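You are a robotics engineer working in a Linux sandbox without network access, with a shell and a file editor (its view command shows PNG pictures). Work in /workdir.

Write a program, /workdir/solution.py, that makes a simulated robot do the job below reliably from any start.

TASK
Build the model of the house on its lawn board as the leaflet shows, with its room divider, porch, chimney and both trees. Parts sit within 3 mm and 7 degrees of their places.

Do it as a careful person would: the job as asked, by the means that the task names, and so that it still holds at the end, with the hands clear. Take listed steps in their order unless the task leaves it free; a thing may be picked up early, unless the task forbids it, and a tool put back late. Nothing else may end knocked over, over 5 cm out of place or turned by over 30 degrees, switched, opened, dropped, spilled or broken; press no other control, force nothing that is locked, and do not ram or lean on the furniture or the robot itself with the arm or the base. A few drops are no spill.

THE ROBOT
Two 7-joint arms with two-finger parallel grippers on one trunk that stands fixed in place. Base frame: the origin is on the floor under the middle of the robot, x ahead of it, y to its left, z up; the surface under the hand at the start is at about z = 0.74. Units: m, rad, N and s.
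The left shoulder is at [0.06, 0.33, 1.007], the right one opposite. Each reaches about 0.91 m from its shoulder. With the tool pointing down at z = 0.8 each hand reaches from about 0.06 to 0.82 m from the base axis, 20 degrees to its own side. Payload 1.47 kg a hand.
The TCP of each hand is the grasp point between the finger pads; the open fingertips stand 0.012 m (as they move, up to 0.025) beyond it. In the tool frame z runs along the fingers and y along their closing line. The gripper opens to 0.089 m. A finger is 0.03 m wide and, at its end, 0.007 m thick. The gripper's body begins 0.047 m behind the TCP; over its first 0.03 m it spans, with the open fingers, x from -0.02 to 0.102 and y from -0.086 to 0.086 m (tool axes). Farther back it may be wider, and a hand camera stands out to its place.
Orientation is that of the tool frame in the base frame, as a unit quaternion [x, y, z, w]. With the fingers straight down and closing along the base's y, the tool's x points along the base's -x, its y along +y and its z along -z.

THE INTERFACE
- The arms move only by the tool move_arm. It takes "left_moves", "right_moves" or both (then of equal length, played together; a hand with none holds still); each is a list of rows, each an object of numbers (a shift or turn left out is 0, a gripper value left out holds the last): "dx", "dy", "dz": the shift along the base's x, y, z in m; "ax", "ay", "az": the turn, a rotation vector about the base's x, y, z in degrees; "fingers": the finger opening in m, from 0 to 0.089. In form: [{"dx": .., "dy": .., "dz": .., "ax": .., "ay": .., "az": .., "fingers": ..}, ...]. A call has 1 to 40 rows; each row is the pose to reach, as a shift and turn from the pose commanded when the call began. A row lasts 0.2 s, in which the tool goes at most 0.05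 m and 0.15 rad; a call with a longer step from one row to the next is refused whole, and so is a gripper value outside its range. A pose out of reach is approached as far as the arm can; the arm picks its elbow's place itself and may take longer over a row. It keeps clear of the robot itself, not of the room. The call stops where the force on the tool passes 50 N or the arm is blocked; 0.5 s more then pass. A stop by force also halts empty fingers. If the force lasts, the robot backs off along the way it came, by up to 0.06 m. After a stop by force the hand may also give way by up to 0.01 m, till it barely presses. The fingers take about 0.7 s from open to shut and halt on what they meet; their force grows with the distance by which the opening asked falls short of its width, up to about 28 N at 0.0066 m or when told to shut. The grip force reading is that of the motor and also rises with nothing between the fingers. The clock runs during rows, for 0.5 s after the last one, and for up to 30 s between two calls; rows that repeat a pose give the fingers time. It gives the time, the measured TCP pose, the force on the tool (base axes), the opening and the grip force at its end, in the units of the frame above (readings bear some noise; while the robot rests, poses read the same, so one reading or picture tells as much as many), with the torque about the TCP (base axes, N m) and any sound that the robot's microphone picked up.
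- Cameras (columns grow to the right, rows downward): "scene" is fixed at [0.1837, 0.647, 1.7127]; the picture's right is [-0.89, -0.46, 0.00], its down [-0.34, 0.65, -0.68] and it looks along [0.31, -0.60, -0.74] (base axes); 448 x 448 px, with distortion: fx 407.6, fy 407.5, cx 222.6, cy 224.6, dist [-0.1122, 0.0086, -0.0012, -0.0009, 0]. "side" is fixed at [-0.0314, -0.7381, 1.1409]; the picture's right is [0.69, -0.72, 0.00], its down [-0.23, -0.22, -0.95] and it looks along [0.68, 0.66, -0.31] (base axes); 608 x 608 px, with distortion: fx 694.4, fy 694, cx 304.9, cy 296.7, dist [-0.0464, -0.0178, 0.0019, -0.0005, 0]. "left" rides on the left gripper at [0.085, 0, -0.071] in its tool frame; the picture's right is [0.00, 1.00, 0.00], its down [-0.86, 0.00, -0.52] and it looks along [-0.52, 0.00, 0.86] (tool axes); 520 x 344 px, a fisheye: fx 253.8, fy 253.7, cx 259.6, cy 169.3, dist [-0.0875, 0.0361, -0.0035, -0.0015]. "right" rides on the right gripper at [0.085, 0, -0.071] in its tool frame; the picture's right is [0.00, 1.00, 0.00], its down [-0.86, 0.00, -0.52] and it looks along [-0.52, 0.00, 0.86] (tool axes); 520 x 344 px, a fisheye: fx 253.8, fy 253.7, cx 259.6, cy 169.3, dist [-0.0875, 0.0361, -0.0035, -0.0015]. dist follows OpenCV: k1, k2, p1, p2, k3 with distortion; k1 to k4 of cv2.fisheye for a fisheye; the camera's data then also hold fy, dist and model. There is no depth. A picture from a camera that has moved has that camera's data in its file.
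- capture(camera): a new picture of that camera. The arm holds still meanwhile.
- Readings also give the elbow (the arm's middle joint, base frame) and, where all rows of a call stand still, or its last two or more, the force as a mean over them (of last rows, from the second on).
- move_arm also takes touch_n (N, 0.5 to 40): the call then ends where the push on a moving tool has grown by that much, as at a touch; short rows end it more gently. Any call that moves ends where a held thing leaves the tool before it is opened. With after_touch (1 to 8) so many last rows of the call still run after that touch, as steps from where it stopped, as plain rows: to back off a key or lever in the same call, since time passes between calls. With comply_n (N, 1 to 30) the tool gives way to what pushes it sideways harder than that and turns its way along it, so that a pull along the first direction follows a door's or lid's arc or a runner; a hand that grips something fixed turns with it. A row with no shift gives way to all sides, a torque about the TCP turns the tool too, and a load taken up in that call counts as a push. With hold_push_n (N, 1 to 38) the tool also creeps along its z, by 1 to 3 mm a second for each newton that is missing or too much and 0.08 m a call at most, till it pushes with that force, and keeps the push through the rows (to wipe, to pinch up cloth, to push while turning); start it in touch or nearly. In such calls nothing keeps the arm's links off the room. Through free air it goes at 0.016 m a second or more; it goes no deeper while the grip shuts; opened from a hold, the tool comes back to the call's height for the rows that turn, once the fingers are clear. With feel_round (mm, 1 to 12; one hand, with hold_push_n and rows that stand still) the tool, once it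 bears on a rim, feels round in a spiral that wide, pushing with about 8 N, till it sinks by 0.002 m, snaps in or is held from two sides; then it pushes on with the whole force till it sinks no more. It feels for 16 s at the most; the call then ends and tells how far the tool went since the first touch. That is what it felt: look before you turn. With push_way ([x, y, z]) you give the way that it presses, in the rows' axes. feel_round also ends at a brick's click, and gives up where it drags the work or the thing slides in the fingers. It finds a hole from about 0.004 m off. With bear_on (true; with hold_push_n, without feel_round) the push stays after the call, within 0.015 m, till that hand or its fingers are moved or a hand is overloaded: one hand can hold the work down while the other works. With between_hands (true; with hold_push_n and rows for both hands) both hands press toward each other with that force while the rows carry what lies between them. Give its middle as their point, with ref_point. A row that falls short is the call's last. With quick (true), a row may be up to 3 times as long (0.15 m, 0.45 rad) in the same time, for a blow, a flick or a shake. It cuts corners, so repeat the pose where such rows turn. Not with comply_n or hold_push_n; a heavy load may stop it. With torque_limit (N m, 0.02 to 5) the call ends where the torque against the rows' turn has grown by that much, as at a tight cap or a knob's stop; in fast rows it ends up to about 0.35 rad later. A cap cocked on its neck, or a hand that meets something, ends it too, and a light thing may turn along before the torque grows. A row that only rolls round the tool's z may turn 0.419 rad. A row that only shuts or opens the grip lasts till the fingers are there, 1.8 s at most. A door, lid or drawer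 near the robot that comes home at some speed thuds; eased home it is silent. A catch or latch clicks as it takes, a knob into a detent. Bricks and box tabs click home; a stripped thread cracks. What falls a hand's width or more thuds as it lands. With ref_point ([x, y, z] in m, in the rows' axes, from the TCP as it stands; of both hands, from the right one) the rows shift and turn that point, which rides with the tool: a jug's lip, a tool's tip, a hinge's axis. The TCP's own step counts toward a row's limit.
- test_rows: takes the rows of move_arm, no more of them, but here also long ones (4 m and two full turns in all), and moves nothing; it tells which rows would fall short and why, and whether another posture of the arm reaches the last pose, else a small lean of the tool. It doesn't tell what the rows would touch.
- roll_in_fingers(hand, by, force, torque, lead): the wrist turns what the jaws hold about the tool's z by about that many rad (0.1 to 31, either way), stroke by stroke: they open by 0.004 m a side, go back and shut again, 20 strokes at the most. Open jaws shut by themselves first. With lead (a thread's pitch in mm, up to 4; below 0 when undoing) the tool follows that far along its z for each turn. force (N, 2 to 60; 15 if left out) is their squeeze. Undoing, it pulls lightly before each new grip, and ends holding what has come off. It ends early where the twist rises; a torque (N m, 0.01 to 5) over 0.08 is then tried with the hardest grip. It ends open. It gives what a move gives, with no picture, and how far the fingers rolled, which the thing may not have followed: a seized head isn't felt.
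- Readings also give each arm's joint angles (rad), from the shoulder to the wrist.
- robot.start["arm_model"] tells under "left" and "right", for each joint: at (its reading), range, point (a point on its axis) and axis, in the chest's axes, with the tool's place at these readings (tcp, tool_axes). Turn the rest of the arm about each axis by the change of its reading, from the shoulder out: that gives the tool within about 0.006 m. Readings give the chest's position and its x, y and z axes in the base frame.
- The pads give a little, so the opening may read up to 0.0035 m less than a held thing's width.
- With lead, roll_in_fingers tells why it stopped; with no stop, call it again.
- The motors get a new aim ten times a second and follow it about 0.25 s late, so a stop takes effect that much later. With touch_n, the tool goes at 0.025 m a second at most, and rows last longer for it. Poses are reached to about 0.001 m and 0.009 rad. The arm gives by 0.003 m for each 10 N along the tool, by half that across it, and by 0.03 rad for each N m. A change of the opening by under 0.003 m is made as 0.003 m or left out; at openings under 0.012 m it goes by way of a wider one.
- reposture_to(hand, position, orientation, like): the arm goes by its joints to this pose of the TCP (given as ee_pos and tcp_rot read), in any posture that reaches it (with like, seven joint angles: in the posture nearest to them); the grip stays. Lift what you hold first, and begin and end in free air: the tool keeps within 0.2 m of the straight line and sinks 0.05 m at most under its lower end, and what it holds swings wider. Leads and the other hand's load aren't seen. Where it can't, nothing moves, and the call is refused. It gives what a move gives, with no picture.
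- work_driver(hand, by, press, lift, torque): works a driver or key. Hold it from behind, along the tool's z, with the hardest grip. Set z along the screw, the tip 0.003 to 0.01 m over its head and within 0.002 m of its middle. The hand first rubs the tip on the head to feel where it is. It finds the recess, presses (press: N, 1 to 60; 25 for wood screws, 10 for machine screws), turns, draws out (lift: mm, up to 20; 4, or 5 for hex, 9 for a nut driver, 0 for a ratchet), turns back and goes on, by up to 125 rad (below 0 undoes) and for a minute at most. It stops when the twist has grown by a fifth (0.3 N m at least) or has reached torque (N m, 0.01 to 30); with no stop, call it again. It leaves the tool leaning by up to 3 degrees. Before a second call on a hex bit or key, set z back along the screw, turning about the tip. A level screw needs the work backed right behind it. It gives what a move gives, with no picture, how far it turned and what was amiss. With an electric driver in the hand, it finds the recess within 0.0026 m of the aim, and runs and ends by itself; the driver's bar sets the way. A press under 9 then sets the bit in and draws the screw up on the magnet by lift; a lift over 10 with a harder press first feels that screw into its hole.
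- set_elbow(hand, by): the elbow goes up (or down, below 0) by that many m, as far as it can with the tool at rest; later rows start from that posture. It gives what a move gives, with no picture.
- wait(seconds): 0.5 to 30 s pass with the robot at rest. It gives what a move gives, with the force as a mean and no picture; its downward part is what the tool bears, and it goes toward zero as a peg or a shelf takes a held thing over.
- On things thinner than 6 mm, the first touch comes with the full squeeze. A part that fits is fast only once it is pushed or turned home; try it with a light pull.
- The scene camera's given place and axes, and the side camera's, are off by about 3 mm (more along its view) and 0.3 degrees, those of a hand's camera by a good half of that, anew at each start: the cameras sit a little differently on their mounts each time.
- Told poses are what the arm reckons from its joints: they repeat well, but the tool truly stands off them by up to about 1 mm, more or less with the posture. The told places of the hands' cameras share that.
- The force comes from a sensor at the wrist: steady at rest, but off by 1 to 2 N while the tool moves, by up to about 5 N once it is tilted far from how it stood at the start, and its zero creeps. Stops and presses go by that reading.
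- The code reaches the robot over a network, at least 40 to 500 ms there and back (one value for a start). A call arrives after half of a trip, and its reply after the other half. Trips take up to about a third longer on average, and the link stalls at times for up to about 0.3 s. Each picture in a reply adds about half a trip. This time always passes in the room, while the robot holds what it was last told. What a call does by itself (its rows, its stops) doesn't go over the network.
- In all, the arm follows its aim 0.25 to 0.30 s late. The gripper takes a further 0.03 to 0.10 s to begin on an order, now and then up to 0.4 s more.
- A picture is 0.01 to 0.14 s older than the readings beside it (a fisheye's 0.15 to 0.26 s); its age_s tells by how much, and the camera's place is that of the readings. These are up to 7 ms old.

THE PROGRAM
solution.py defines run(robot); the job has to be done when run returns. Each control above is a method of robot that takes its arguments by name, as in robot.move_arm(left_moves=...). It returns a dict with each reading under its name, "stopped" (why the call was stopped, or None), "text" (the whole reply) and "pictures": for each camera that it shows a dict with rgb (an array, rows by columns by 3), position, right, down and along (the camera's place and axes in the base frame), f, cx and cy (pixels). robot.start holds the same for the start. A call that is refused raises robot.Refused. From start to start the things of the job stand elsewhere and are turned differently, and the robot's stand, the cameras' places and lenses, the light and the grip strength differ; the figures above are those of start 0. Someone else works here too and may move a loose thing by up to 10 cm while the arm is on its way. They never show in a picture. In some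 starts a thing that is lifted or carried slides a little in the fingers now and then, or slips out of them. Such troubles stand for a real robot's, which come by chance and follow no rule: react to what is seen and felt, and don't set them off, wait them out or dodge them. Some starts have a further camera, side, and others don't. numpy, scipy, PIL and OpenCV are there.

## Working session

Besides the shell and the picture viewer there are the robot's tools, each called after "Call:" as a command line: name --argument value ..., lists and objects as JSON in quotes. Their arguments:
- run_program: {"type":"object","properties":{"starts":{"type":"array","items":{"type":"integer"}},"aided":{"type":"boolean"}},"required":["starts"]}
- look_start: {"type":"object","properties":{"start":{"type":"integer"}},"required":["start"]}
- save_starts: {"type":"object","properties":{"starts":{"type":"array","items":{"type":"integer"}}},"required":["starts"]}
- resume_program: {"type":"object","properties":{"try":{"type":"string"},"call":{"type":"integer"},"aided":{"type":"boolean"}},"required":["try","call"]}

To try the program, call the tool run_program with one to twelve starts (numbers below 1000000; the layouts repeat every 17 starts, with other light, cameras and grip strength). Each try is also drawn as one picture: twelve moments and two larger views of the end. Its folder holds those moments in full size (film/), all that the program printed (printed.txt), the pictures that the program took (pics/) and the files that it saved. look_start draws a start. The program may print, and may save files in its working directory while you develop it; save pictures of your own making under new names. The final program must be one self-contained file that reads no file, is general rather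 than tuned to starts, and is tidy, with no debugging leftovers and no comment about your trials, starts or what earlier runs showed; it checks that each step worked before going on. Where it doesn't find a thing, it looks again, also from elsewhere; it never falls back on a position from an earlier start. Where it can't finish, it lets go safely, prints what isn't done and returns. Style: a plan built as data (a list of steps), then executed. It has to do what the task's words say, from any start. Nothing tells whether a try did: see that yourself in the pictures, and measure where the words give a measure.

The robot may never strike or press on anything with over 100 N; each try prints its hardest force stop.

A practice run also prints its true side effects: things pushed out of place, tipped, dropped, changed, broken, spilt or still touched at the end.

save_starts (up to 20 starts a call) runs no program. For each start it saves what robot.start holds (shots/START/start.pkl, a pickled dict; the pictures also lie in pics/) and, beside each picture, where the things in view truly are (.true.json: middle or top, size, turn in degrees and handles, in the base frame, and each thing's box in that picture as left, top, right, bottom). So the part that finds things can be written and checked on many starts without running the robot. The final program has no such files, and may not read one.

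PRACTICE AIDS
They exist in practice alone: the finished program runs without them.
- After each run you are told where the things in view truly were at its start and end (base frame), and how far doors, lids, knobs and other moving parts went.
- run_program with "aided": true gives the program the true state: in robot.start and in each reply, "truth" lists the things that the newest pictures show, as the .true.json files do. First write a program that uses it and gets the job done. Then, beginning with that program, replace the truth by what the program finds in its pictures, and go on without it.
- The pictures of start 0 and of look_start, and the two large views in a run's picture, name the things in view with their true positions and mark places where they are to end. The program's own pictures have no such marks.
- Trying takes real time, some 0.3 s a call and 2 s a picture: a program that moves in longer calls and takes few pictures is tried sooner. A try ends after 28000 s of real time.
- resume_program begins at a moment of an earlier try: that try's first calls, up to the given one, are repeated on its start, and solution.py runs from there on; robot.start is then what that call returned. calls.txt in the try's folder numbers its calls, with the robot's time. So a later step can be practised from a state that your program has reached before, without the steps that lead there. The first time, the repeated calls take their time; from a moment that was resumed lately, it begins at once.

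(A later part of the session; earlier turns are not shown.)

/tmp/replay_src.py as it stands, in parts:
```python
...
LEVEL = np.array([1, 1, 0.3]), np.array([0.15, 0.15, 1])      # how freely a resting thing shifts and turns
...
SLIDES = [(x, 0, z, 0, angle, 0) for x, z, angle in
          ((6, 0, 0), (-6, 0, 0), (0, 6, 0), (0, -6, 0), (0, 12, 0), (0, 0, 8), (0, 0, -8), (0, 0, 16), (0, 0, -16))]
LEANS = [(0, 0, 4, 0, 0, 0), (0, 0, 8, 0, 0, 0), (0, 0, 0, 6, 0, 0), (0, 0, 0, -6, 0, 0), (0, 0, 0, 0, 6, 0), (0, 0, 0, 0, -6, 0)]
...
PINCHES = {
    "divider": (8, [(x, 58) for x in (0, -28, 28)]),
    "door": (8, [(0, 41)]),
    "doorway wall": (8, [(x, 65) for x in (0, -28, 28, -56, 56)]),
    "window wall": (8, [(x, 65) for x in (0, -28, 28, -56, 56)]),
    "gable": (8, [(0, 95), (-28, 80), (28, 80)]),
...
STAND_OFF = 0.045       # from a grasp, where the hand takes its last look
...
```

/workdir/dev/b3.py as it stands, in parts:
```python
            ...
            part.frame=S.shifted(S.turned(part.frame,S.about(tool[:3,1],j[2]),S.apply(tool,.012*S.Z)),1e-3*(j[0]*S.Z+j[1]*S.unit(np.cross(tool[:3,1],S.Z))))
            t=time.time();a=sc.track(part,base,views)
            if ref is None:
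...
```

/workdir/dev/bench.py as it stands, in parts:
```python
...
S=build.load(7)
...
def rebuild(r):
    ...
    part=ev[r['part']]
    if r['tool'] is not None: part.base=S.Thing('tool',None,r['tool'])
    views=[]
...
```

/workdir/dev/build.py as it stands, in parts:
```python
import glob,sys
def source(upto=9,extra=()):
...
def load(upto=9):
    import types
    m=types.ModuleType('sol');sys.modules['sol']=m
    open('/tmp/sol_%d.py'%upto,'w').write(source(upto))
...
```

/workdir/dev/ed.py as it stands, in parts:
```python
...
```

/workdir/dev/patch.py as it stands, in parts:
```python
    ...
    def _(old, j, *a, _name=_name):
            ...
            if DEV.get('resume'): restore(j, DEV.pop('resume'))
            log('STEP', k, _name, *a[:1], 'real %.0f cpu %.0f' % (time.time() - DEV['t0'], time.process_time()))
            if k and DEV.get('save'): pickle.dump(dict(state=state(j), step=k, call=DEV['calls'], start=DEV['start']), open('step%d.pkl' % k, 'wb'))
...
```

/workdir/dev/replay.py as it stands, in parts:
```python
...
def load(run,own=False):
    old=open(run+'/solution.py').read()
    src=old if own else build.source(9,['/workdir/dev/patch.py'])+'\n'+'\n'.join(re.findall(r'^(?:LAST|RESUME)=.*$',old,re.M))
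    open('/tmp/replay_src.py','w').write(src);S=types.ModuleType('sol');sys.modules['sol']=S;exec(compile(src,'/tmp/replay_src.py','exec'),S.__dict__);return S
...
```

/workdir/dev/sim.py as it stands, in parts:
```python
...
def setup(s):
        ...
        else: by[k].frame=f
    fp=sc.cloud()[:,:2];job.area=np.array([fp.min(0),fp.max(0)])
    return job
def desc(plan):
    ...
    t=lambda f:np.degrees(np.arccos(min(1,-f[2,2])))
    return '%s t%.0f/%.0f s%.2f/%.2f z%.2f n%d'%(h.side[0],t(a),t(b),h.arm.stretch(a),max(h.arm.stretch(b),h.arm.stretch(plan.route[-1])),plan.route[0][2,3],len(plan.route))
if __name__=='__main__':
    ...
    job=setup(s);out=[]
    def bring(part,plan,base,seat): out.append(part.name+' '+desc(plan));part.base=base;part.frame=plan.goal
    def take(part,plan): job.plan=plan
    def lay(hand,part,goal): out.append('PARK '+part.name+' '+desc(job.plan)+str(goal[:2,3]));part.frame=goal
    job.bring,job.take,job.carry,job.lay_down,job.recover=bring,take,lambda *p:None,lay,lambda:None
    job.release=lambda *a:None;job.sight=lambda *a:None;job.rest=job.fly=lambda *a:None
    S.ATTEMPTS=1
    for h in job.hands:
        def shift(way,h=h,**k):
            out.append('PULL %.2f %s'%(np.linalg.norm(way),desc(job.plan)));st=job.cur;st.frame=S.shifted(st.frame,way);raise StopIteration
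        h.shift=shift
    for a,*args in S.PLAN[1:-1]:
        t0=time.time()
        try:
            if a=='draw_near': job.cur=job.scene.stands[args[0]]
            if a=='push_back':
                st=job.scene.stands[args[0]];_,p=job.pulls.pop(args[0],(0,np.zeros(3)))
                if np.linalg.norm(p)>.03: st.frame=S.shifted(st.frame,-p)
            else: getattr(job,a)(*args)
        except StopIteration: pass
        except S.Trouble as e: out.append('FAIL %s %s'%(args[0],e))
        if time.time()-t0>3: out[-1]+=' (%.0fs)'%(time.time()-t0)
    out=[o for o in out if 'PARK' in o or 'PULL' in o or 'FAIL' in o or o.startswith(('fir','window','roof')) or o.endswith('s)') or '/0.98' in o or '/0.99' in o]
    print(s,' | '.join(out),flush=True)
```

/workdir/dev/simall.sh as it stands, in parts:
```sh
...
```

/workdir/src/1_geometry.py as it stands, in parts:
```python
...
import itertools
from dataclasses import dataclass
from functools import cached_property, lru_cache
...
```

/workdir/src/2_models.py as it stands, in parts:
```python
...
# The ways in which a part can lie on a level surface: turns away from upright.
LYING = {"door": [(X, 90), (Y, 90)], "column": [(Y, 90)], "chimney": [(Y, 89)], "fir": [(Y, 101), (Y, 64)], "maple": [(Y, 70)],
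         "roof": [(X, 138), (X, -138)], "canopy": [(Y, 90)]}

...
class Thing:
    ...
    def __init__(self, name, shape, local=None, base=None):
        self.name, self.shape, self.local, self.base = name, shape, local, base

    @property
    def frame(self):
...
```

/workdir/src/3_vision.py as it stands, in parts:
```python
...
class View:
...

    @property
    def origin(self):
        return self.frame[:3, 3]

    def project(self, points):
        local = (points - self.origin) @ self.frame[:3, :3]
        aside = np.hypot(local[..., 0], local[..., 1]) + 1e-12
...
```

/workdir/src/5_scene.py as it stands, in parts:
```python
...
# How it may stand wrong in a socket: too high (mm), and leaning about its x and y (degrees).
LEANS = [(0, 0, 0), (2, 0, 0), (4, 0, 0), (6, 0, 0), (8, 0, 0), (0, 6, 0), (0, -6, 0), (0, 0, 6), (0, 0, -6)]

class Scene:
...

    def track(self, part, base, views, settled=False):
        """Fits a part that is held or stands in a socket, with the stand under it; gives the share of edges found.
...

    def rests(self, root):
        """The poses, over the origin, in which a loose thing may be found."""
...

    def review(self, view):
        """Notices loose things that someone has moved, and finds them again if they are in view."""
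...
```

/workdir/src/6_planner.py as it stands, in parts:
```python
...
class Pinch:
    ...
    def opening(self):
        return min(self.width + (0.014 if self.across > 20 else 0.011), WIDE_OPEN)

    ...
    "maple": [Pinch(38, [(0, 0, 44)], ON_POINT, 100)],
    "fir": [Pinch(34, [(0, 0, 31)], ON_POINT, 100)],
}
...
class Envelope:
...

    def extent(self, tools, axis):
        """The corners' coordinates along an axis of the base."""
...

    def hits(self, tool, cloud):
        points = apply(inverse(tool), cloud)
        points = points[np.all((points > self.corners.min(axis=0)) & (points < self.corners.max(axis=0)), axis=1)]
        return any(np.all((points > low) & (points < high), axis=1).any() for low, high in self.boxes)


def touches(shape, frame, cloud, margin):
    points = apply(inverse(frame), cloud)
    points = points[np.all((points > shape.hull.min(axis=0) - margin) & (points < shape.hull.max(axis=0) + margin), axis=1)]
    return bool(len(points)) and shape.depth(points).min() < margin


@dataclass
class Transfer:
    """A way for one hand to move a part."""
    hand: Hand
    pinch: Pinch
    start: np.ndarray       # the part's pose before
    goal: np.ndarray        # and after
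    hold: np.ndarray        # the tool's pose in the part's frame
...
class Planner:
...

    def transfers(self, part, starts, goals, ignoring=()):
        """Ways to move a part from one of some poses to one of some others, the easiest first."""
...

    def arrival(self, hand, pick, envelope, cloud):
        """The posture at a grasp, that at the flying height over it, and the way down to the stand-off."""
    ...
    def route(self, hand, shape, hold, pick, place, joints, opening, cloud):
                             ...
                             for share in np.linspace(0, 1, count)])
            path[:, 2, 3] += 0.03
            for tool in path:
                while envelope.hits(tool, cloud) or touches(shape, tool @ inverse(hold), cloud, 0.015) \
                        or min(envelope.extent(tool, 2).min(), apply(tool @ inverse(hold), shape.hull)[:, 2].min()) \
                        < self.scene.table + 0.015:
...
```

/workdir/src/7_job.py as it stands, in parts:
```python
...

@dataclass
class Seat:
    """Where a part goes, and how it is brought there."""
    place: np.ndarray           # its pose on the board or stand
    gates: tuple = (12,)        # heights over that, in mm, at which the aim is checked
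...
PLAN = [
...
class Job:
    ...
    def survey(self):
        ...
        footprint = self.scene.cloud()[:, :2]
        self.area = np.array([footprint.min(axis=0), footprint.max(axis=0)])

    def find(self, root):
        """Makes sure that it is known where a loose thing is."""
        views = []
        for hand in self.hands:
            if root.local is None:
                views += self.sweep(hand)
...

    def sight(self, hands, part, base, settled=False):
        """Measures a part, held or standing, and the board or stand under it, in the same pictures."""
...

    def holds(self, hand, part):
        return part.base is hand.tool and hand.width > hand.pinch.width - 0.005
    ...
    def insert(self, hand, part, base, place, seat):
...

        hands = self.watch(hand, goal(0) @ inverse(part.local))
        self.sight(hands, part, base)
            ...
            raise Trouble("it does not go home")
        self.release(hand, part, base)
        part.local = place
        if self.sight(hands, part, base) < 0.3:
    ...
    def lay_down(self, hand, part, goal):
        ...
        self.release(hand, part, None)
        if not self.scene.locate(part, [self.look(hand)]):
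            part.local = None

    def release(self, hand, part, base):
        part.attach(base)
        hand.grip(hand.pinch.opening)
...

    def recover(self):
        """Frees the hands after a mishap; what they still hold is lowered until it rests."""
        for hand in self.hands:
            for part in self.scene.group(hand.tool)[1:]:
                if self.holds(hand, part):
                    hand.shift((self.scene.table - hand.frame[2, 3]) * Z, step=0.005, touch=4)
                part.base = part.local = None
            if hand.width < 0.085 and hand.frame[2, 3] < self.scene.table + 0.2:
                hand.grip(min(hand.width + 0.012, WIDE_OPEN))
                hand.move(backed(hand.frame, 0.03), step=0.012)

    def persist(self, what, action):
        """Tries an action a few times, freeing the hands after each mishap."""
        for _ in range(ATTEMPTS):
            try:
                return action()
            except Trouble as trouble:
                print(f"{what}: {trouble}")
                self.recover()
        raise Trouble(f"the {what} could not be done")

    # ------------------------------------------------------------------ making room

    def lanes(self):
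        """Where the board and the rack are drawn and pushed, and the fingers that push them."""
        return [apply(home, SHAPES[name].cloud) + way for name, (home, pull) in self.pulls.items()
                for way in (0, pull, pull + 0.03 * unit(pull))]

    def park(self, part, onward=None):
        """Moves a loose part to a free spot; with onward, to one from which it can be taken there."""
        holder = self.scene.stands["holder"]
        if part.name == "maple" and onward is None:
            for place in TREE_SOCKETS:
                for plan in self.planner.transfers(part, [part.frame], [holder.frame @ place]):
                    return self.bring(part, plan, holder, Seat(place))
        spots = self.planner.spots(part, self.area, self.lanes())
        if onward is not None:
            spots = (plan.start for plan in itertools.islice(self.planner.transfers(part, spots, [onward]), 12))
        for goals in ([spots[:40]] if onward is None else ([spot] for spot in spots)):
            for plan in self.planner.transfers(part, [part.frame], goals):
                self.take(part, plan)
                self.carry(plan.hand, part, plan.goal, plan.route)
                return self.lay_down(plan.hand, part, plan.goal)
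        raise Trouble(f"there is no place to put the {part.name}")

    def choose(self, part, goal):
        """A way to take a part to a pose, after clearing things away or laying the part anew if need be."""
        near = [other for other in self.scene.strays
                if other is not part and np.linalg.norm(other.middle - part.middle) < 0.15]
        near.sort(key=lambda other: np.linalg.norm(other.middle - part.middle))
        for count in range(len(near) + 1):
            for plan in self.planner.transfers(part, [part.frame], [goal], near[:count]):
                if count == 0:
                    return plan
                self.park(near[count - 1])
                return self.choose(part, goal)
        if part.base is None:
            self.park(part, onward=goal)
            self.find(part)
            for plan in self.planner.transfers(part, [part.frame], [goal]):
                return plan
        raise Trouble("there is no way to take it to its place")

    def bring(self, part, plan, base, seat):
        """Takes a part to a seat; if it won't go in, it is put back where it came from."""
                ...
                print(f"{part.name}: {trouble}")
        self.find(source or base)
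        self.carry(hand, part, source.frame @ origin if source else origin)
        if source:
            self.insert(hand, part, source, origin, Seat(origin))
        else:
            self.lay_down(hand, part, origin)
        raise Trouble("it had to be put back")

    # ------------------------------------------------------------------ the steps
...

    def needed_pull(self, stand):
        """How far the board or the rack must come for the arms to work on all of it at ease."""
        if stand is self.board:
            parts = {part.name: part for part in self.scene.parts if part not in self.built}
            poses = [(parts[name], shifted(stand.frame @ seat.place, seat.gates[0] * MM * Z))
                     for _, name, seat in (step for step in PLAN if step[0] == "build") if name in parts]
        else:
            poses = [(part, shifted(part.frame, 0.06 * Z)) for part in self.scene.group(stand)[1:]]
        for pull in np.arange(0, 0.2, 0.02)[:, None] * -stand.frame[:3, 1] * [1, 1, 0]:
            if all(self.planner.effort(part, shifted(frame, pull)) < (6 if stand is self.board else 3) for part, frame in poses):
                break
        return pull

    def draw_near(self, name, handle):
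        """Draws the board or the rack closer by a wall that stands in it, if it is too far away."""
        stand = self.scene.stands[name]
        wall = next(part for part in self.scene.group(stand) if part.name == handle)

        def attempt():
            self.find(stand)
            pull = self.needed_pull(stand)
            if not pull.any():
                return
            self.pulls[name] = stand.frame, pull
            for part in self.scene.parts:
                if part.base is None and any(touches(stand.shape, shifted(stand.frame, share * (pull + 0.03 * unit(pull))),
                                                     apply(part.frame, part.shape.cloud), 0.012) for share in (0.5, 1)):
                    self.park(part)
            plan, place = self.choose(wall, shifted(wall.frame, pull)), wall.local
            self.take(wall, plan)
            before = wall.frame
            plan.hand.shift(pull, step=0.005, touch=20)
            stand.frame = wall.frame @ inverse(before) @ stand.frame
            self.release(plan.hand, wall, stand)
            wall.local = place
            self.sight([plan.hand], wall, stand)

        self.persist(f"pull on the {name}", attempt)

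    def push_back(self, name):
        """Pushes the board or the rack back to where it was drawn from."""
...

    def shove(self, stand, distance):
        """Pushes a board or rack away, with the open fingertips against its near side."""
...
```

```bash
cd /workdir/dev; python3 - <<'E'
from ed import *
between(S,'    def track(self','    def rests(','''    def track(self, part, base, views, settled=False, levels=()):
        """Fits a part that is held or stands in a socket, with the stand under it; gives the share of edges found.

        A settled part keeps its pose unless another fits clearly better.  Levels are heights at which it may rest.
        """
        if part.base.name == "tool":
            tool, tilt = part.base.frame, 1.5 if part.name in ROUND else 0.5
            spreads, axes, pivot = ([1, 0.3, 1], [tilt, 1.2, tilt]), tool[:3, :3], apply(tool, 0.012 * Z)
            origin, down = tool @ part.grasped, unit(-axes[2] * [1, 0, 1])
            jumps = [(np.r_[fall * down + across * np.cross(Y, down), 0, angle, 0],
                      0.2 * fall + 2.5 * abs(across) + 1.2 * abs(angle)) for fall, across, angle in SLIDES]
        else:
            origin, spreads, axes, pivot = part.frame, (1, 2), part.frame[:3, :3], part.frame[:3, 3]
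            jumps = [(np.r_[0, 0, lean, 0], np.sum(np.abs(lean))) for lean in LEANS]
        tight, usual = (Freedom([part], *np.multiply(scale, spreads), axes, pivot) for scale in (0.1, 1))
        others = [Freedom([view], 1.5, 0.3, pivot=view.origin) for view in views[1:]]
        if base:
            others.append(Freedom([each for each in self.group(base) if each is not part], 2 * LEVEL[0], LEVEL[1]))
        sought = fit([tight, *others], views, self.known, reaches=(6, 4, 2, 2))[part][1]
        margin = 5 + 0.1 * sought if settled else 4

        def worth(trial):
            part.frame, doubt = trial
            rests = any(abs(part.frame[2, 3] - level) < 1.4 * MM for level in levels)
            return support(part, views, self.known) - doubt + rests * (margin + 10)

        trials = [(part.frame, 0)] + [(usual.moved(origin, np.r_[jump[:3] * MM, np.radians(jump[3:])]), margin + doubt)
                                      for jump, doubt in jumps]
        part.frame, jumped = max(trials, key=worth)
        freedom = usual if jumped or not settled else tight
        found, sought = fit([freedom], views, self.known, reaches=(3, 2, 2))[part]
        return found / (sought + 5)

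''')
sub(S,'LEANS = [(0, 0, 0), (2, 0, 0),','LEANS = [(2, 0, 0),')
sub(M,'''        self.name, self.shape, self.local, self.base = name, shape, local, base
''','''        self.name, self.shape, self.local, self.base = name, shape, local, base
        self.grasped = None     # its pose in the fingers when they took it
''')
sub(M,'''    "door": [(X, 90)''' if False else '''LYING = {"door": [(X, 90), (Y, 90)], "column": [(Y, 90)], "chimney": [(Y, 89)], "fir": [(Y, 101), (Y, 64)], "maple": [(Y, 70)],
         "roof": [(X, 138), (X, -138)], "canopy": [(Y, 90)]}''','''LYING = {"door": [(X, 90), (Y, 90)], "column": [(Y, 90)], "chimney": [(Y, 89)], "canopy": [(Y, 90)],
         "fir": [(Y, 101), (Y, 64)], "maple": [(Y, 70)], "roof": [(X, 138), (X, -138)]}''')

# planner
sub(P,'''    "fir": [Pinch(34, [(0, 0, 31)], ON_POINT, 100)],''','''    "fir": [Pinch(34, [(0, 0, 31)], ON_POINT, 100), Pinch(27, [(0, 0, 48)], ON_POINT, 100),
            Pinch(8, [(0, 0, 9)], ON_POINT, 130)],''')
sub(P,'''        return min(self.width + (0.014 if self.across > 20 else 0.011), WIDE_OPEN)''','''        return min(self.width + (0.014 if self.across > 30 else 0.011), WIDE_OPEN)''')
between(P,'    def transfers(self','    def arrival(','''    def obstacles(self, part, ignoring=()):
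        """Points on all that a part and its hand must keep clear of, a hand that holds it now included."""
        holders = [thing for hand in self.hands if part.base is hand.tool for thing in hand.outline()]
        return np.vstack([self.scene.cloud(without=(part, *ignoring)),
                          *(apply(thing.frame, thing.shape.cloud) for thing in holders)])

    def transfers(self, part, starts, goals, ignoring=(), hands=None):
        """Ways to move a part from one of some poses to one of some others, the easiest first."""
        if len(starts) and len(goals) and not (np.array_equal(starts[0], part.frame) and self.is_covered(part, ignoring)):
            cloud = self.obstacles(part, ignoring)
            idle = [hand for hand in hands or self.hands if part.base is not hand.tool]
            for pinch in PINCHES[part.name]:
                yield from self.transfers_by(pinch, idle, part, starts, goals, cloud)

    def transfers_by(self, pinch, hands, part, starts, goals, cloud):
        holds, penalties = pinch.grasps
        penalties = np.array([penalties + sum(0.5 * (np.abs(holds - hold)[:, 2].max(axis=1) < 0.003)
                                              for *whose, hold in self.tried if whose == [part, hand])
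                              + (0 if hand in hands else np.inf) for hand in self.hands])
        shut, spread = Envelope(pinch.width + 1.5 * MM, 0, 2 * MM), Envelope(pinch.opening, width=pinch.width)
        frames, tools, costs = zip(*(self.options(part, pinch, each) for each in (starts, goals)))
        totals = costs[0].min(axis=2) + costs[1].min(axis=2) + penalties

        @lru_cache(maxsize=None)
        def is_free(end, grasp, index):
            tool = tools[end][grasp, index]
            return not any(spread.hits(each, cloud) for each in (
                tool, backed(tool, STAND_OFF / 2), backed(tool, STAND_OFF), shifted(tool, 0.02 * Z), shifted(tool, 0.05 * Z)))

        while totals.min() < np.inf:
            side, grasp = np.unravel_index(totals.argmin(), totals.shape)
            hand, (first, second) = self.hands[side], (cost[side, grasp] for cost in costs)
            rolls = [hand.arm.roll(each[grasp]) for each in tools]
            pairs = first[:, None] + second + 0.15 * np.abs(rolls[0][:, None] - rolls[1])
            i, j = np.unravel_index(pairs.argmin(), pairs.shape)
            pick, place = tools[0][grasp, i], tools[1][grasp, j]
            if shut.hits(holds[grasp], part.shape.cloud):
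                first[:] = np.inf
            elif not is_free(0, grasp, i):
                first[i] = np.inf
            elif not is_free(1, grasp, j) or hand.arm.posture(place) is None:
                second[j] = np.inf
            elif not (arrival := self.arrival(hand, pick, spread, cloud)):
                first[i] = np.inf
            else:
                second[j] = np.inf
                route = self.route(hand, part.shape, holds[grasp], pick, place, arrival[0], pinch.opening, cloud)
                if route:
                    start = frames[0][i - i % len(part.symmetries())]
                    hold = inverse(start) @ pick
                    yield Transfer(hand, pinch, start, place @ inverse(hold), hold, *arrival[1:], route)
            totals[side, grasp] = first.min() + second.min() + penalties[side, grasp]

    def handovers(self, part, starts, goals, ignoring=()):
        """Ways for one hand to hold a part out so that the other can take it on to one of some poses."""
        for giver, taker in itertools.permutations(self.hands):
            meeting = pose(rotation=about(X, 45 * giver.outward))
            meeting = shifted(meeting, (0.48, 0, self.scene.table + 0.21) - apply(meeting, part.shape.middle))
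            onward = [plan for plan in itertools.islice(self.transfers(part, [meeting], goals, ignoring, [taker]), 8)]
            for plan in itertools.islice(self.transfers(part, starts, [meeting], ignoring, [giver]), 30 * bool(onward)):
                body = apply(plan.goal @ plan.hold, Envelope(plan.pinch.opening).cloud)
                if any(not Envelope(each.pinch.opening, 0.008, 0.015).hits(meeting @ each.hold, body) for each in onward):
                    yield plan

    def detours(self, part, spots, ignoring=(), onward=None):
        """Ways to lay a part on one of some spots; with onward, on one from which that finds a way."""
        if next(self.transfers(part, [part.frame], [shifted(part.frame, 0.2 * Z - [0.1, 0, 0])], ignoring), None):
            for first in range(0, len(spots), 12):
                goals = spots[first:first + 12]
                if onward:
                    goals = [plan.start for plan in itertools.islice(onward(goals, ignoring), 3)]
                yield from self.transfers(part, [part.frame], goals, ignoring)

''')
sub(P,'''    def extent(self, tools, axis):''','''    @property
    def cloud(self):
        return np.vstack([np.mgrid[tuple(slice(a, b, 1j * (2 + (b - a) // 0.012)) for a, b in box.T)].reshape(3, -1).T
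                          for box in self.boxes])

    def extent(self, tools, axis):''')
sub(P,'''        holders = [thing for hand in self.hands if part.base is hand.tool for thing in hand.outline()]
        return np.vstack([self.scene.cloud(without=(part, *ignoring)),
                          *(apply(thing.frame, thing.shape.cloud) for thing in holders)])
''','''        holders = [apply(hand.frame, Envelope(hand.width).cloud) for hand in self.hands if part.base is hand.tool]
        return np.vstack([self.scene.cloud(without=(part, *ignoring)), *holders])
''')

# job
between(J,'    def sight(self','    def holds(','''    def sight(self, hands, part, base, **options):
        """Measures a part, held or standing, and the board or stand under it, in the same pictures."""
        views = [self.look(hand) for hand in hands]
        if base and not self.scene.locate(base, views):
            base.local = None
            raise Trouble(f"the {base.name} is not where it was")
        return self.scene.track(part, base, views, **options)

    # ------------------------------------------------------------------ handling one part

    def take(self, part, plan):
        """Looks at a part from above and from close by, and pinches it."""
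        hand, giver, root = plan.hand, self.other(plan.hand), part.base or part
        self.planner.tried.append((part, hand, plan.hold))
        if root is not giver.tool:
            self.rest(giver)
        self.fly(hand, plan.descent[0], plan.joints)
        for path in (None, plan.descent):
            if path:
                hand.move(*path, fingers=plan.pinch.opening)
            view = self.look(hand)
            self.scene.review(view)
            if root is giver.tool:
                self.scene.track(part, None, [self.look(giver), view])
            elif not self.scene.locate(root, [view]):
                root.local = None
                raise Trouble("it is not where it was")
            if gap(part.frame @ plan.hold, plan.start @ plan.hold)[0] > 0.008 or part.error(plan.start)[1] > 8:
                raise Trouble("it has moved")
        if part.base in self.scene.stands.values():
            self.scene.track(part, root, [view])
        self.pinch(part, plan)
        if root is giver.tool:
            giver.grip(giver.pinch.opening)
            giver.move(backed(giver.frame, 2 * STAND_OFF), step=0.015)
            self.rest(giver)

    def pinch(self, part, plan):
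        """Goes in from the stand-off and shuts the fingers on a part."""
        hand, tool = plan.hand, part.frame @ plan.hold
        if not hand.can_follow([tool, *plan.route[::4], plan.route[-1], plan.goal @ plan.hold]):
            raise Trouble("the arm can't follow the path")
        hand.move(backed(tool, STAND_OFF - 0.01))
        if not hand.move(tool, step=0.005, touch=5):
            if gap(hand.frame, tool)[0] > 0.004:
                raise Trouble("the fingers met something")
            hand.shift(1.5 * MM * Z)
        hand.grip(0)
        if not -0.004 < hand.width - plan.pinch.width < 0.002:
            raise Trouble(f"the fingers closed on {hand.width / MM:.1f} mm")
        error = inverse(hand.frame) @ part.frame @ plan.hold
        hand.pinch, part.base = plan.pinch, hand.tool
        part.local = pose(error[:3, 3] * [1, 0, 1], turn(turn_vector(error[:3, :3]) * Y)) @ inverse(plan.hold)
        part.grasped = part.local

''')
between(J,'        hands = self.watch(hand, goal(0)','        self.release(hand, part, base)\n        part.local = place','''        def levels():
            return goal(0)[2, 3], goal(FOOT)[2, 3]

        hands = self.watch(hand, goal(0) @ inverse(part.local))
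        self.sight(hands, part, base)
        for gate in seat.gates:
            for nudge in NUDGES:
                self.steer(hand, part, goal(height(), np.add(seat.aside, nudge)))
                if hand.shift((gate - height()) * MM * Z, step=0.005, touch=5):
                    self.sight(hands, part, base, settled=True)
                    break
                self.sight(hands, part, base, levels=levels())
                hand.shift(0.008 * Z)
            else:
                raise Trouble("something is in its way")
        for nudge in NUDGES:
            self.steer(hand, part, goal(seat.gates[-1], np.multiply(seat.aside, 0.1) + nudge))
            hand.shift(-(height() + 6) * MM * Z, step=1.5 * MM, touch=7)
            if 1.2 < height() < FOOT - 3:
                hand.shift(-(height() + 3) * MM * Z, step=1.5 * MM, touch=12)
            self.sight(hands, part, base, settled=True, levels=levels())
            if height() < 2:
                break
            hand.shift((seat.gates[-1] - height() + 2) * MM * Z, step=0.005)
            self.sight(hands, part, base)
        else:
            raise Trouble("it does not go home")
''')
between(J,'    def lanes(self','    def bring(','''    def lanes(self):
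        """Where the board and the rack are drawn and pushed, and the fingers that push them."""
        return [apply(home, SHAPES[name].cloud) + way for name, (home, pull) in self.pulls.items()
                for way in (0, pull, pull + 0.03 * unit(pull))]

    def unblock(self, part, ways, fixed=()):
        """The first of some ways to move a part, or None; parts that hinder it are moved off, unless they are fixed."""
        near = [other for other in self.scene.strays
                if other not in (part, *fixed) and np.linalg.norm(other.middle - part.middle) < 0.15]
        near.sort(key=lambda other: np.linalg.norm(other.middle - part.middle))
        for count in range(len(near) + 1):
            for plan in ways(near[:count]):
                if count == 0:
                    return plan
                self.park(near[count - 1], (part, *fixed))
                return self.unblock(part, ways, (near[count - 1], *fixed))

    def park(self, part, fixed=()):
        """Moves a loose part out of the way: the maple, which stands badly, into the holder."""
        holder = self.scene.stands["holder"]
        for place in TREE_SOCKETS if part.name == "maple" and holder.local is not None else ():
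            for plan in self.planner.transfers(part, [part.frame], [holder.frame @ place]):
                return self.bring(part, plan, holder, Seat(place))
        if not self.lay_anew(part, fixed=fixed):
            raise Trouble(f"there is no place to put the {part.name}")

    def lay_anew(self, part, onward=None, fixed=()):
        """Lays a loose part on a free spot, if it can; with onward, on one from which that finds a way."""
        plan = self.unblock(part, lambda ignoring: self.planner.detours(
            part, self.planner.spots(part, self.area, self.lanes()), ignoring, onward), fixed)
        if plan:
            self.take(part, plan)
            self.carry(plan.hand, part, plan.goal, plan.route)
            self.lay_down(plan.hand, part, plan.goal)
        return bool(plan)

    def choose(self, part, goal):
        """A way to take a part to a pose, after laying it anew or holding it out to the other hand if need be."""
        for kind in (self.planner.transfers, self.planner.handovers):
            def ways(starts, ignoring):
                return kind(part, starts, [goal], ignoring)

            plan = self.unblock(part, lambda ignoring: ways([part.frame], ignoring))
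            if not plan and part.base is None and self.lay_anew(part, ways):
                plan = next(ways([part.frame], ()), None)
                if not plan:
                    raise Trouble("it did not come to lie as planned")
            if plan and kind == self.planner.handovers:
                self.take(part, plan)
                self.carry(plan.hand, part, plan.goal, plan.route)
                self.sight([plan.hand], part, None)
                plan.hand.move(plan.goal @ inverse(part.local), step=0.02)
                plan = next(self.planner.transfers(part, [part.frame], [goal]), None)
            if plan:
                return plan
        raise Trouble("there is no way to take it to its place")

''')
sub(J,'''        self.find(source or base)
        self.carry(hand, part, source.frame @ origin if source else origin)
        if source:
            self.insert(hand, part, source, origin, Seat(origin))
        else:
            self.lay_down(hand, part, origin)
        raise Trouble("it had to be put back")
''','''        if source in self.scene.stands.values():
            self.find(source)
            self.carry(hand, part, source.frame @ origin)
            self.insert(hand, part, source, origin, Seat(origin))
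        raise Trouble("it had to be put down")
''')
sub(J,'''        if not self.scene.locate(part, [self.look(hand)]):
            part.local = None

    def release''','''        if not self.scene.locate(part, [self.look(hand)]):
            part.local = None
            raise Trouble(f"the {part.name} did not stay where it was laid")

    def release''')
between(J,'    def recover(self','    def persist(','''    def recover(self):
        """Frees the hands after a mishap; what they still hold is set down on the table."""
        for hand in self.hands:
            for part in self.scene.group(hand.tool)[1:]:
                if self.holds(hand, part):
                    self.set_aside(hand, part)
                else:
                    part.base = part.local = None
            if hand.width < 0.085 and hand.frame[2, 3] < self.scene.table + 0.2:
                hand.grip(min(hand.width + 0.012, WIDE_OPEN))
                hand.move(backed(hand.frame, 0.03), step=0.012)

    def set_aside(self, hand, part):
        """Takes the held part over a free spot, if it can, and lowers it until it rests."""
        for spot in self.planner.spots(part, self.area, self.lanes())[:24:4]:
            goal = shifted(part.frame, np.r_[apply(spot, part.shape.middle)[:2] - part.middle[:2], 0])
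            route = self.planner.onward(hand, part, goal)
            if route:
                self.carry(hand, part, goal, route)
                break
        hand.shift((self.scene.table - hand.frame[2, 3]) * Z, step=0.005, touch=4)
        self.release(hand, part, None)

''')
sub(J,'''            except Trouble as trouble:
                print(f"{what}: {trouble}")
                self.recover()
''','''            except Trouble as trouble:
                print(f"{what}: {trouble}")
            for _ in range(3):
                with suppress(Trouble):
                    self.recover()
                    break
''')
sub(G,'from dataclasses','from contextlib import suppress\nfrom dataclasses')
between(J,'    def needed_pull(','    def shove(','''    def needed_pull(self, stand):
        """How far the board or the rack must come for the arms to work on all of it at ease."""
        if stand is self.board:
            parts = {part.name: part for part in self.scene.parts if part not in self.built}
            poses = [(parts[name], shifted(stand.frame @ seat.place, seat.gates[0] * MM * Z))
                     for _, name, seat in (step for step in PLAN if step[0] == "build") if name in parts]
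        else:
            poses = [(part, shifted(part.frame, 0.06 * Z)) for part in self.scene.group(stand)[1:]]
        for pull in np.arange(0, 0.2, 0.02)[:, None] * -stand.frame[:3, 1] * [1, 1, 0]:
            limit = (4 if pull.any() else 6) if stand is self.board else (2.6 if pull.any() else 3.3)
            if all(self.planner.effort(part, shifted(frame, pull)) < limit for part, frame in poses):
                break
        return pull

    def draw_near(self, name, handle):
        """Draws the board or the rack closer by a wall that stands in it, if it is too far away."""
        stand = self.scene.stands[name]
        wall = next(part for part in self.scene.group(stand) if part.name == handle)

        def attempt():
            self.find(stand)
            pull = self.needed_pull(stand)
            if not pull.any():
                return
            home, earlier = self.pulls.get(name, (stand.frame, 0))
            self.pulls[name] = home, stand.frame[:3, 3] - home[:3, 3] + pull
            lane = [shifted(stand.frame, share * (pull + 0.03 * unit(pull))) for share in (0.5, 1)]
            for part in reversed(self.scene.strays):
                if part.base is None and any(touches(stand.shape, frame, apply(part.frame, part.shape.cloud), 0.012)
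                                             for frame in lane):
                    self.park(part)
            plan, place = self.choose(wall, shifted(wall.frame, pull)), wall.local
            self.take(wall, plan)
            before = wall.frame
            try:
                plan.hand.shift(pull, step=0.005, touch=20)
            finally:
                stand.frame = wall.frame @ inverse(before) @ stand.frame
                self.release(plan.hand, wall, stand)
                wall.local = place
            self.sight([plan.hand], wall, stand)
            if self.needed_pull(stand).any():
                raise Trouble("it is still too far away")

        self.persist(f"pull on the {name}", attempt)

    def push_back(self, name):
        """Pushes the board or the rack back to where it was drawn from."""
        stand, (home, _) = self.scene.stands[name], self.pulls.get(name, (None, None))

        def missing():
            self.find(stand)
            return (home - stand.frame)[:3, 3] @ stand.frame[:3, 1]

        def attempt():
            if missing() > 0.025:
                self.shove(stand, missing())
            if missing() > 0.025:
                raise Trouble("it is not back yet")

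        if home is not None:
            self.persist(f"push on the {name}", attempt)
            del self.pulls[name]

''')
sub(J,'home, earlier = self.pulls.get(name, (stand.frame, 0))','home = self.pulls[name][0] if name in self.pulls else stand.frame')
sub('dev/bench.py',"    if r['tool'] is not None: part.base=S.Thing('tool',None,r['tool'])","    if r['tool'] is not None: part.base=S.Thing('tool',None,r['tool']);part.grasped=r['grasp']")
sub('dev/b3.py',"t=time.time();a=","part.grasped=part.local;t=time.time();a=")
between('dev/sim.py',"    def bring(part",None,'''    def bring(part,plan,base,seat): out.append(part.name+' '+desc(plan));part.base=base;part.frame=plan.goal
    def take(part,plan): job.plan=plan
    def lay(hand,part,goal): out.append('PARK '+part.name+' '+desc(job.plan)+str(goal[:2,3]));part.frame=goal
    job.bring,job.take,job.carry,job.lay_down,job.recover=bring,take,lambda *p:None,lay,lambda:None
    job.release=lambda *a:None;job.sight=lambda *a:None;job.rest=job.fly=lambda *a:None
    S.ATTEMPTS=1
    for h in job.hands:
        def shift(way,h=h,**k):
            out.append('PULL %.2f %s'%(np.linalg.norm(way),desc(job.plan)));st=job.cur;st.frame=S.shifted(st.frame,way-.005*S.unit(way));raise StopIteration
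        def move(*a,**k): out.append('HANDOVER')
        h.shift,h.move=shift,move
    for a,*args in S.PLAN[1:-1]:
        t0=time.time()
        try:
            if a=='draw_near':
                job.cur=job.scene.stands[args[0]]
            if a=='push_back':
                st=job.scene.stands[args[0]];_,p=job.pulls.pop(args[0],(0,np.zeros(3)))
                if np.linalg.norm(p)>.03: st.frame=S.shifted(st.frame,-p)
            elif a!='inspect': getattr(job,a)(*args)
        except StopIteration: pass
        except S.Trouble as e: out.append('FAIL %s %s'%(args[0],e))
        if time.time()-t0>5: out[-1]+=' (%.0fs)'%(time.time()-t0)
    out=[o for o in out if 'PARK' in o or 'PULL' in o or 'FAIL' in o or 'HAND' in o or o.startswith(('fir','window')) or o.endswith('s)') or '/0.98' in o or '/0.99' in o]
    print(s,' | '.join(out),flush=True)
''')
sub('dev/sim.py',"return '%s t%.0f/%.0f s%.2f/%.2f z%.2f n%d'%(h.side[0],","return '%s%s t%.0f/%.0f s%.2f/%.2f z%.2f n%d'%(h.side[0],'' if any(plan.pinch is p[0] for p in S.PINCHES.values()) else '/w%g'%plan.pinch.across,")
E
grep -n "finally" -A4 ../src/7_job.py | head; export OMP_NUM_THREADS=1 OPENBLAS_NUM_THREADS=1; sh simall.sh
```

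```text
424:            finally:
425-                stand.frame = wall.frame @ inverse(before) @ stand.frame
426-                self.release(plan.hand, wall, stand)
427-                wall.local = place
428-            self.sight([plan.hand], wall, stand)
0 PULL 0.04 l t0/0 s.73/.67 | ww l t30/30 s.77/.94 | fir r t51/50 s.36/.89
1 PULL 0.06 l t0/0 s.77/.69 | ww l t30/30 s.74/.98 (24s) | PARK fir l t1/1 s.63/.60[0.503 0.312] | PARK roof r t10/10 s.88/.92[ 0.703 -0.248] | roof r t20/20 s.88/.98 | fir l t31/70 s.74/.61
2 ww l t30/30 s.76/.98 (16s) | PARK fir l t1/1 s.79/.61[0.542 0.242] | roof r t20/20 s.92/.98 | fir l t41/60 s.50/.56 (9s)
3 PULL 0.10 l t0/0 s.82/.68 | ww r t20/20 s.94/.93 | fir r t51/50 s.60/.90
4 PARK canopy l t0/0 s.65/.62[0.489 0.122] | PULL 0.12 l t0/0 s.86/.69 | ww r t40/40 s.88/.99 | PARK fir l/w8 t1/1 s.74/.71[0.489 0.022] | fir r t51/50 s.59/.86
5 PULL 0.02 l t0/0 s.87/.85 | ww l t30/30 s.79/.98 (16s) | roof r t20/20 s.84/.98 | fir r t51/50 s.62/.92
6 ww r t20/20 s.93/.93 | fir l t62/40 s.50/.84 (84s)
7 ww l t20/20 s.87/.95 | PARK fir r t1/1 s.52/.68[ 0.601 -0.36 ] | fir r t51/50 s.49/.88 (149s)
8 ww l t0/0 s.71/.94 | fir l t51/50 s.48/.44
9 PULL 0.10 l t0/0 s.85/.71 | ww r t30/30 s.89/.99 | PARK fir r t1/1 s.62/.74[ 0.539 -0.05 ] | fir l t51/50 s.56/.65
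10 ww l t20/20 s.80/.93 | PARK fir l t1/1 s.63/.65[0.424 0.008] | fir l t51/50 s.80/.54
11 ww l t10/10 s.56/.92 | PARK fir l t1/1 s.50/.46[0.346 0.06 ] | fir l t51/50 s.35/.38
12 PULL 0.06 l t0/0 s.76/.67 | ww r t20/20 s.90/.92 | chimney r t0/0 s.63/.99 | PARK fir r t1/1 s.52/.75[ 0.612 -0.407] | fir r t51/50 s.88/.69 (48s)
13 ww r t30/30 s.92/.90 | chimney r t0/0 s.68/.99 | fir l t61/40 s.81/.85
14 PULL 0.04 l t0/0 s.71/.66 | PARK canopy r t0/0 s.83/.92[ 0.708 -0.146] | PULL 0.06 l t20/20 s.92/.85 | ww l t20/20 s.76/.93 | roof r t30/30 s.97/.90 (43s) | fir r t62/40 s.44/.87
pull on the board: there is no place to put the canopy
ww: there is no way to take it to its place
roof: there is no way to take it to its place
15 PARK fir l t1/1 s.78/.64[0.536 0.191] | FAIL board the pull on the board could not be done | FAIL ww the window wall could not be done | FAIL roof the roof could not be done (109s) | fir l t51/50 s.64/.75
16 ww l t0/0 s.65/.93 | fir r t31/70 s.58/.75 (6s)
```

```bash
cd /workdir/dev; export OMP_NUM_THREADS=1 OPENBLAS_NUM_THREADS=1; python3 -m cProfile -s cumtime sim.py 6 2>&1 | head -32 | cut -c1-150; cat > x.py <<'E'
from sim import *
from ck import first
import sim,ck
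j=setup(15);S=sim.S;by={t.name:t for t in j.scene.everything};c=by['canopy'];P=j.planner
print(c.middle,by['maple'].middle,P.is_covered(c),P.is_covered(by['maple']))
for ign in ([],[by['maple']]):
    print(first(P.transfers(c,[c.frame],[S.shifted(c.frame,.2*S.Z-[.1,0,0])],ign)))
print(len(P.spots(c,j.area,[])))
E
python3 x.py
```

```text
6 window wall r t20/20 s0.93/0.93 z0.95 n12 | fir l t62/40 s0.50/0.84 z0.81 n28 (88s)
         18669960 function calls (18652798 primitive calls) in 92.017 seconds

   Ordered by: cumulative time

   ncalls  tottime  percall  cumtime  percall filename:lineno(function)
    383/1    0.004    0.000   92.031   92.031 {built-in method builtins.exec}
        1    0.000    0.000   92.031   92.031 sim.py:1(<module>)
       15    0.000    0.000   91.146    6.076 sol_7.py:1598(persist)
       13    0.000    0.000   90.981    6.999 sol_7.py:1691(build)
       13    0.000    0.000   90.981    6.999 sol_7.py:1694(attempt)
       13    0.000    0.000   90.979    6.998 sol_7.py:1649(choose)
       13    0.001    0.000   90.978    6.998 sol_7.py:1618(unblock)
       26    0.000    0.000   90.977    3.499 sol_7.py:1181(transfers)
       26    0.031    0.001   90.950    3.498 sol_7.py:1189(transfers_by)
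      127    0.438    0.003   84.846    0.668 sol_7.py:1256(route)
    28608   11.586    0.000   47.496    0.002 sol_7.py:1103(hits)
   656963    0.386    0.000   36.087    0.000 fromnumeric.py:2589(all)
  1377156   35.964    0.000   35.964    0.000 {method 'reduce' of 'numpy.ufunc' objects}
   709777    0.686    0.000   35.834    0.000 fromnumeric.py:89(_wrapreduction_any_all)
    23530    9.320    0.000   31.048    0.001 sol_7.py:1109(touches)
   309456   16.377    0.000   16.377    0.000 sol_7.py:55(apply)
29480/27276    0.100    0.000   12.924    0.000 {built-in method builtins.any}
   474992    4.256    0.000    9.750    0.000 sol_7.py:1106(<genexpr>)
      902    0.771    0.001    9.269    0.010 sol_7.py:764(follow)
    52671    0.967    0.000    4.053    0.000 sol_7.py:37(turn_vector)
    34117    1.350    0.000    2.985    0.000 sol_7.py:756(forward)
      668    0.005    0.000    2.733    0.004 sol_7.py:1198(is_free)
     2080    0.002    0.000    2.711    0.001 sol_7.py:1201(<genexpr>)
      145    0.001    0.000    2.168    0.015 sol_7.py:1248(arrival)
    52800    0.773    0.000    1.562    0.000 numeric.py:2373(isclose)
   377019    0.468    0.000    1.258    0.000 sol_7.py:45(pose)
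[ 0.569 -0.069  0.745] [ 0.535 -0.077  0.772] True False
(None, '0.0s')
('r w80 t0/0 s0.76/0.70 hold[ 0.  0. 18.]', '0.1s')
10
```

```bash
cd /workdir/dev; python3 - <<'E'
from ed import *
between(P,'    def hits(self','\n\n@dataclass\nclass Transfer','''    def hits(self, tool, cloud):
        points = within(self.corners, tool, cloud, 0)
        return any(np.all((points > low) & (points < high), axis=1).any() for low, high in self.boxes)


def within(corners, frame, cloud, margin):
    """Those points of a cloud that lie in the box round some corners, in the frame of these corners."""
    outer = apply(frame, corners)
    for axis in (2, 1, 0):
        values = cloud[:, axis]
        cloud = cloud[(values > outer[:, axis].min() - 2 * abs(margin)) & (values < outer[:, axis].max() + 2 * abs(margin))]
    points = apply(inverse(frame), cloud)
    return points[np.all((points > corners.min(axis=0) - margin) & (points < corners.max(axis=0) + margin), axis=1)]


def touches(shape, frame, cloud, margin):
    points = within(shape.hull, frame, cloud, margin)
    return bool(len(points)) and shape.depth(points).min() < margin
''')
sub(P,'''            path[:, 2, 3] += 0.03
''','''            path[:, 2, 3] += 0.03
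            if hand.arm.stretch(path).max() > 0.99 or hand.arm.follow([*path[::3], place], joints) is None:
                continue
''')
sub(J,'''        self.area = np.array([footprint.min(axis=0), footprint.max(axis=0)])
''','''        self.area = np.array([footprint.min(axis=0), footprint.max(axis=0)])
        for end, more in ((0, -0.14), (1, 0.14)):
            (near, far), edge = self.area[:, 0], self.area[end, 1]
            strip = [(x, edge + share * more, self.scene.table) for x in np.linspace(near, (near + far) / 2, 8)
                     for share in (0.3, 0.6, 1)]
            self.area[end, 1] += more * self.scene.is_bare(np.array(strip), views)
''')
sub(S,'''    def review(self''','''    def is_bare(self, points, views):
        """Whether nearly all of these points show bare table in some picture."""
        bare = [visible(view, points, self.known)
                & (view.likeness(view.colours(view.project(points)[None])[0], np.array(TABLE_COLOUR)) > 0.5) for view in views]
        return np.any(bare, axis=0).mean() > 0.9

    def review(self''')
sub('dev/sim.py','job.area=np.array([fp.min(0),fp.max(0)])','job.area=np.array([fp.min(0),fp.max(0)])+[[0,-.14],[0,.14]]')
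sub('dev/patch.py',"log('STEP', k, _name, *a[:1],","log('STEP', k, _name, *a[:1], j.area.ravel() / MM if k == 1 else '',")
E
export OMP_NUM_THREADS=1 OPENBLAS_NUM_THREADS=1; sh simall.sh; for s in 2 14 7 4; do python3 replay.py 12.$s upto=22 >/dev/null 2>&1; grep "STEP 1" /tmp/replay.txt; done
```

```text
0 PULL 0.04 l t0/0 s.73/.67 | ww l t30/30 s.77/.94 | fir r t51/50 s.36/.89
1 PULL 0.06 l t0/0 s.77/.69 | ww l t30/30 s.74/.98 | PARK fir l t1/1 s.63/.60[0.503 0.312] | PARK roof r t0/0 s.92/.94[ 0.723 -0.288] | roof r t20/20 s.82/.98 | fir l t31/70 s.74/.61
ww: there is no way to take it to its place
2 FAIL ww the window wall could not be done (9s) | PARK fir l t1/1 s.79/.61[0.542 0.242] | roof r t20/20 s.92/.98 | fir l t41/60 s.50/.56
3 PULL 0.10 l t0/0 s.82/.68 | ww r t20/20 s.94/.93 | fir r t51/50 s.60/.90
4 PARK canopy l t0/0 s.65/.61[0.509 0.462] | PULL 0.12 l t0/0 s.86/.69 | ww r t40/40 s.88/.99 | PARK fir l/w8 t1/1 s.74/.71[0.489 0.022] | fir r t51/50 s.59/.86
ww: there is no way to take it to its place
5 PULL 0.02 l t0/0 s.87/.85 | FAIL ww the window wall could not be done (8s) | roof r t20/20 s.84/.98 | fir r t51/50 s.62/.92
6 ww r t20/20 s.93/.93 | fir l t62/40 s.50/.84 (7s)
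7 ww l t20/20 s.87/.95 | PARK fir r t1/1 s.52/.55[ 0.501 -0.38 ] | fir r t51/50 s.53/.88 (8s)
8 ww l t0/0 s.71/.94 | fir l t51/50 s.48/.44
9 PULL 0.10 l t0/0 s.85/.71 | ww r t30/30 s.89/.99 | PARK fir r t1/1 s.62/.74[ 0.539 -0.05 ] | fir l t51/50 s.56/.65
10 ww l t20/20 s.80/.93 | PARK fir l t1/1 s.63/.65[0.424 0.008] | fir l t51/50 s.80/.54
11 ww l t10/10 s.56/.92 | PARK fir l t1/1 s.50/.46[0.346 0.06 ] | fir l t51/50 s.35/.38
12 PULL 0.06 l t0/0 s.76/.67 | ww r t20/20 s.90/.92 | chimney r t0/0 s.63/.99 | PARK fir r t1/1 s.52/.57[ 0.492 -0.507] | fir r t51/50 s.48/.84
13 ww r t30/30 s.92/.90 | chimney r t0/0 s.68/.99 | fir l t61/40 s.81/.85
14 PULL 0.04 l t0/0 s.71/.66 | PARK canopy r t0/0 s.83/.80[ 0.628 -0.446] | PULL 0.06 l t20/20 s.92/.85 | ww l t20/20 s.76/.93 | fir r t62/40 s.44/.87
15 PARK fir l t1/1 s.78/.68[0.536 0.411] | PARK canopy r t0/0 s.76/.85[ 0.636 -0.509] | PULL 0.06 r t20/20 s.93/.86 | ww l t20/20 s.80/.96 | fir l t31/70 s.91/.68
16 ww l t0/0 s.65/.93 | fir r t31/70 s.58/.85
  21    34 STEP 1 draw_near rack [ 482.9 -579.7  843.8  614.9] real 19 cpu 19
  20    39 STEP 1 draw_near rack [ 510.5 -547.4  864.4  582.7] real 18 cpu 19
  20    35 STEP 1 draw_near rack [ 442.2 -560.4  800.6  586.9] real 19 cpu 19
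  21    40 STEP 1 draw_near rack [ 450.5 -538.5  891.5  515.7] real 19 cpu 19
```

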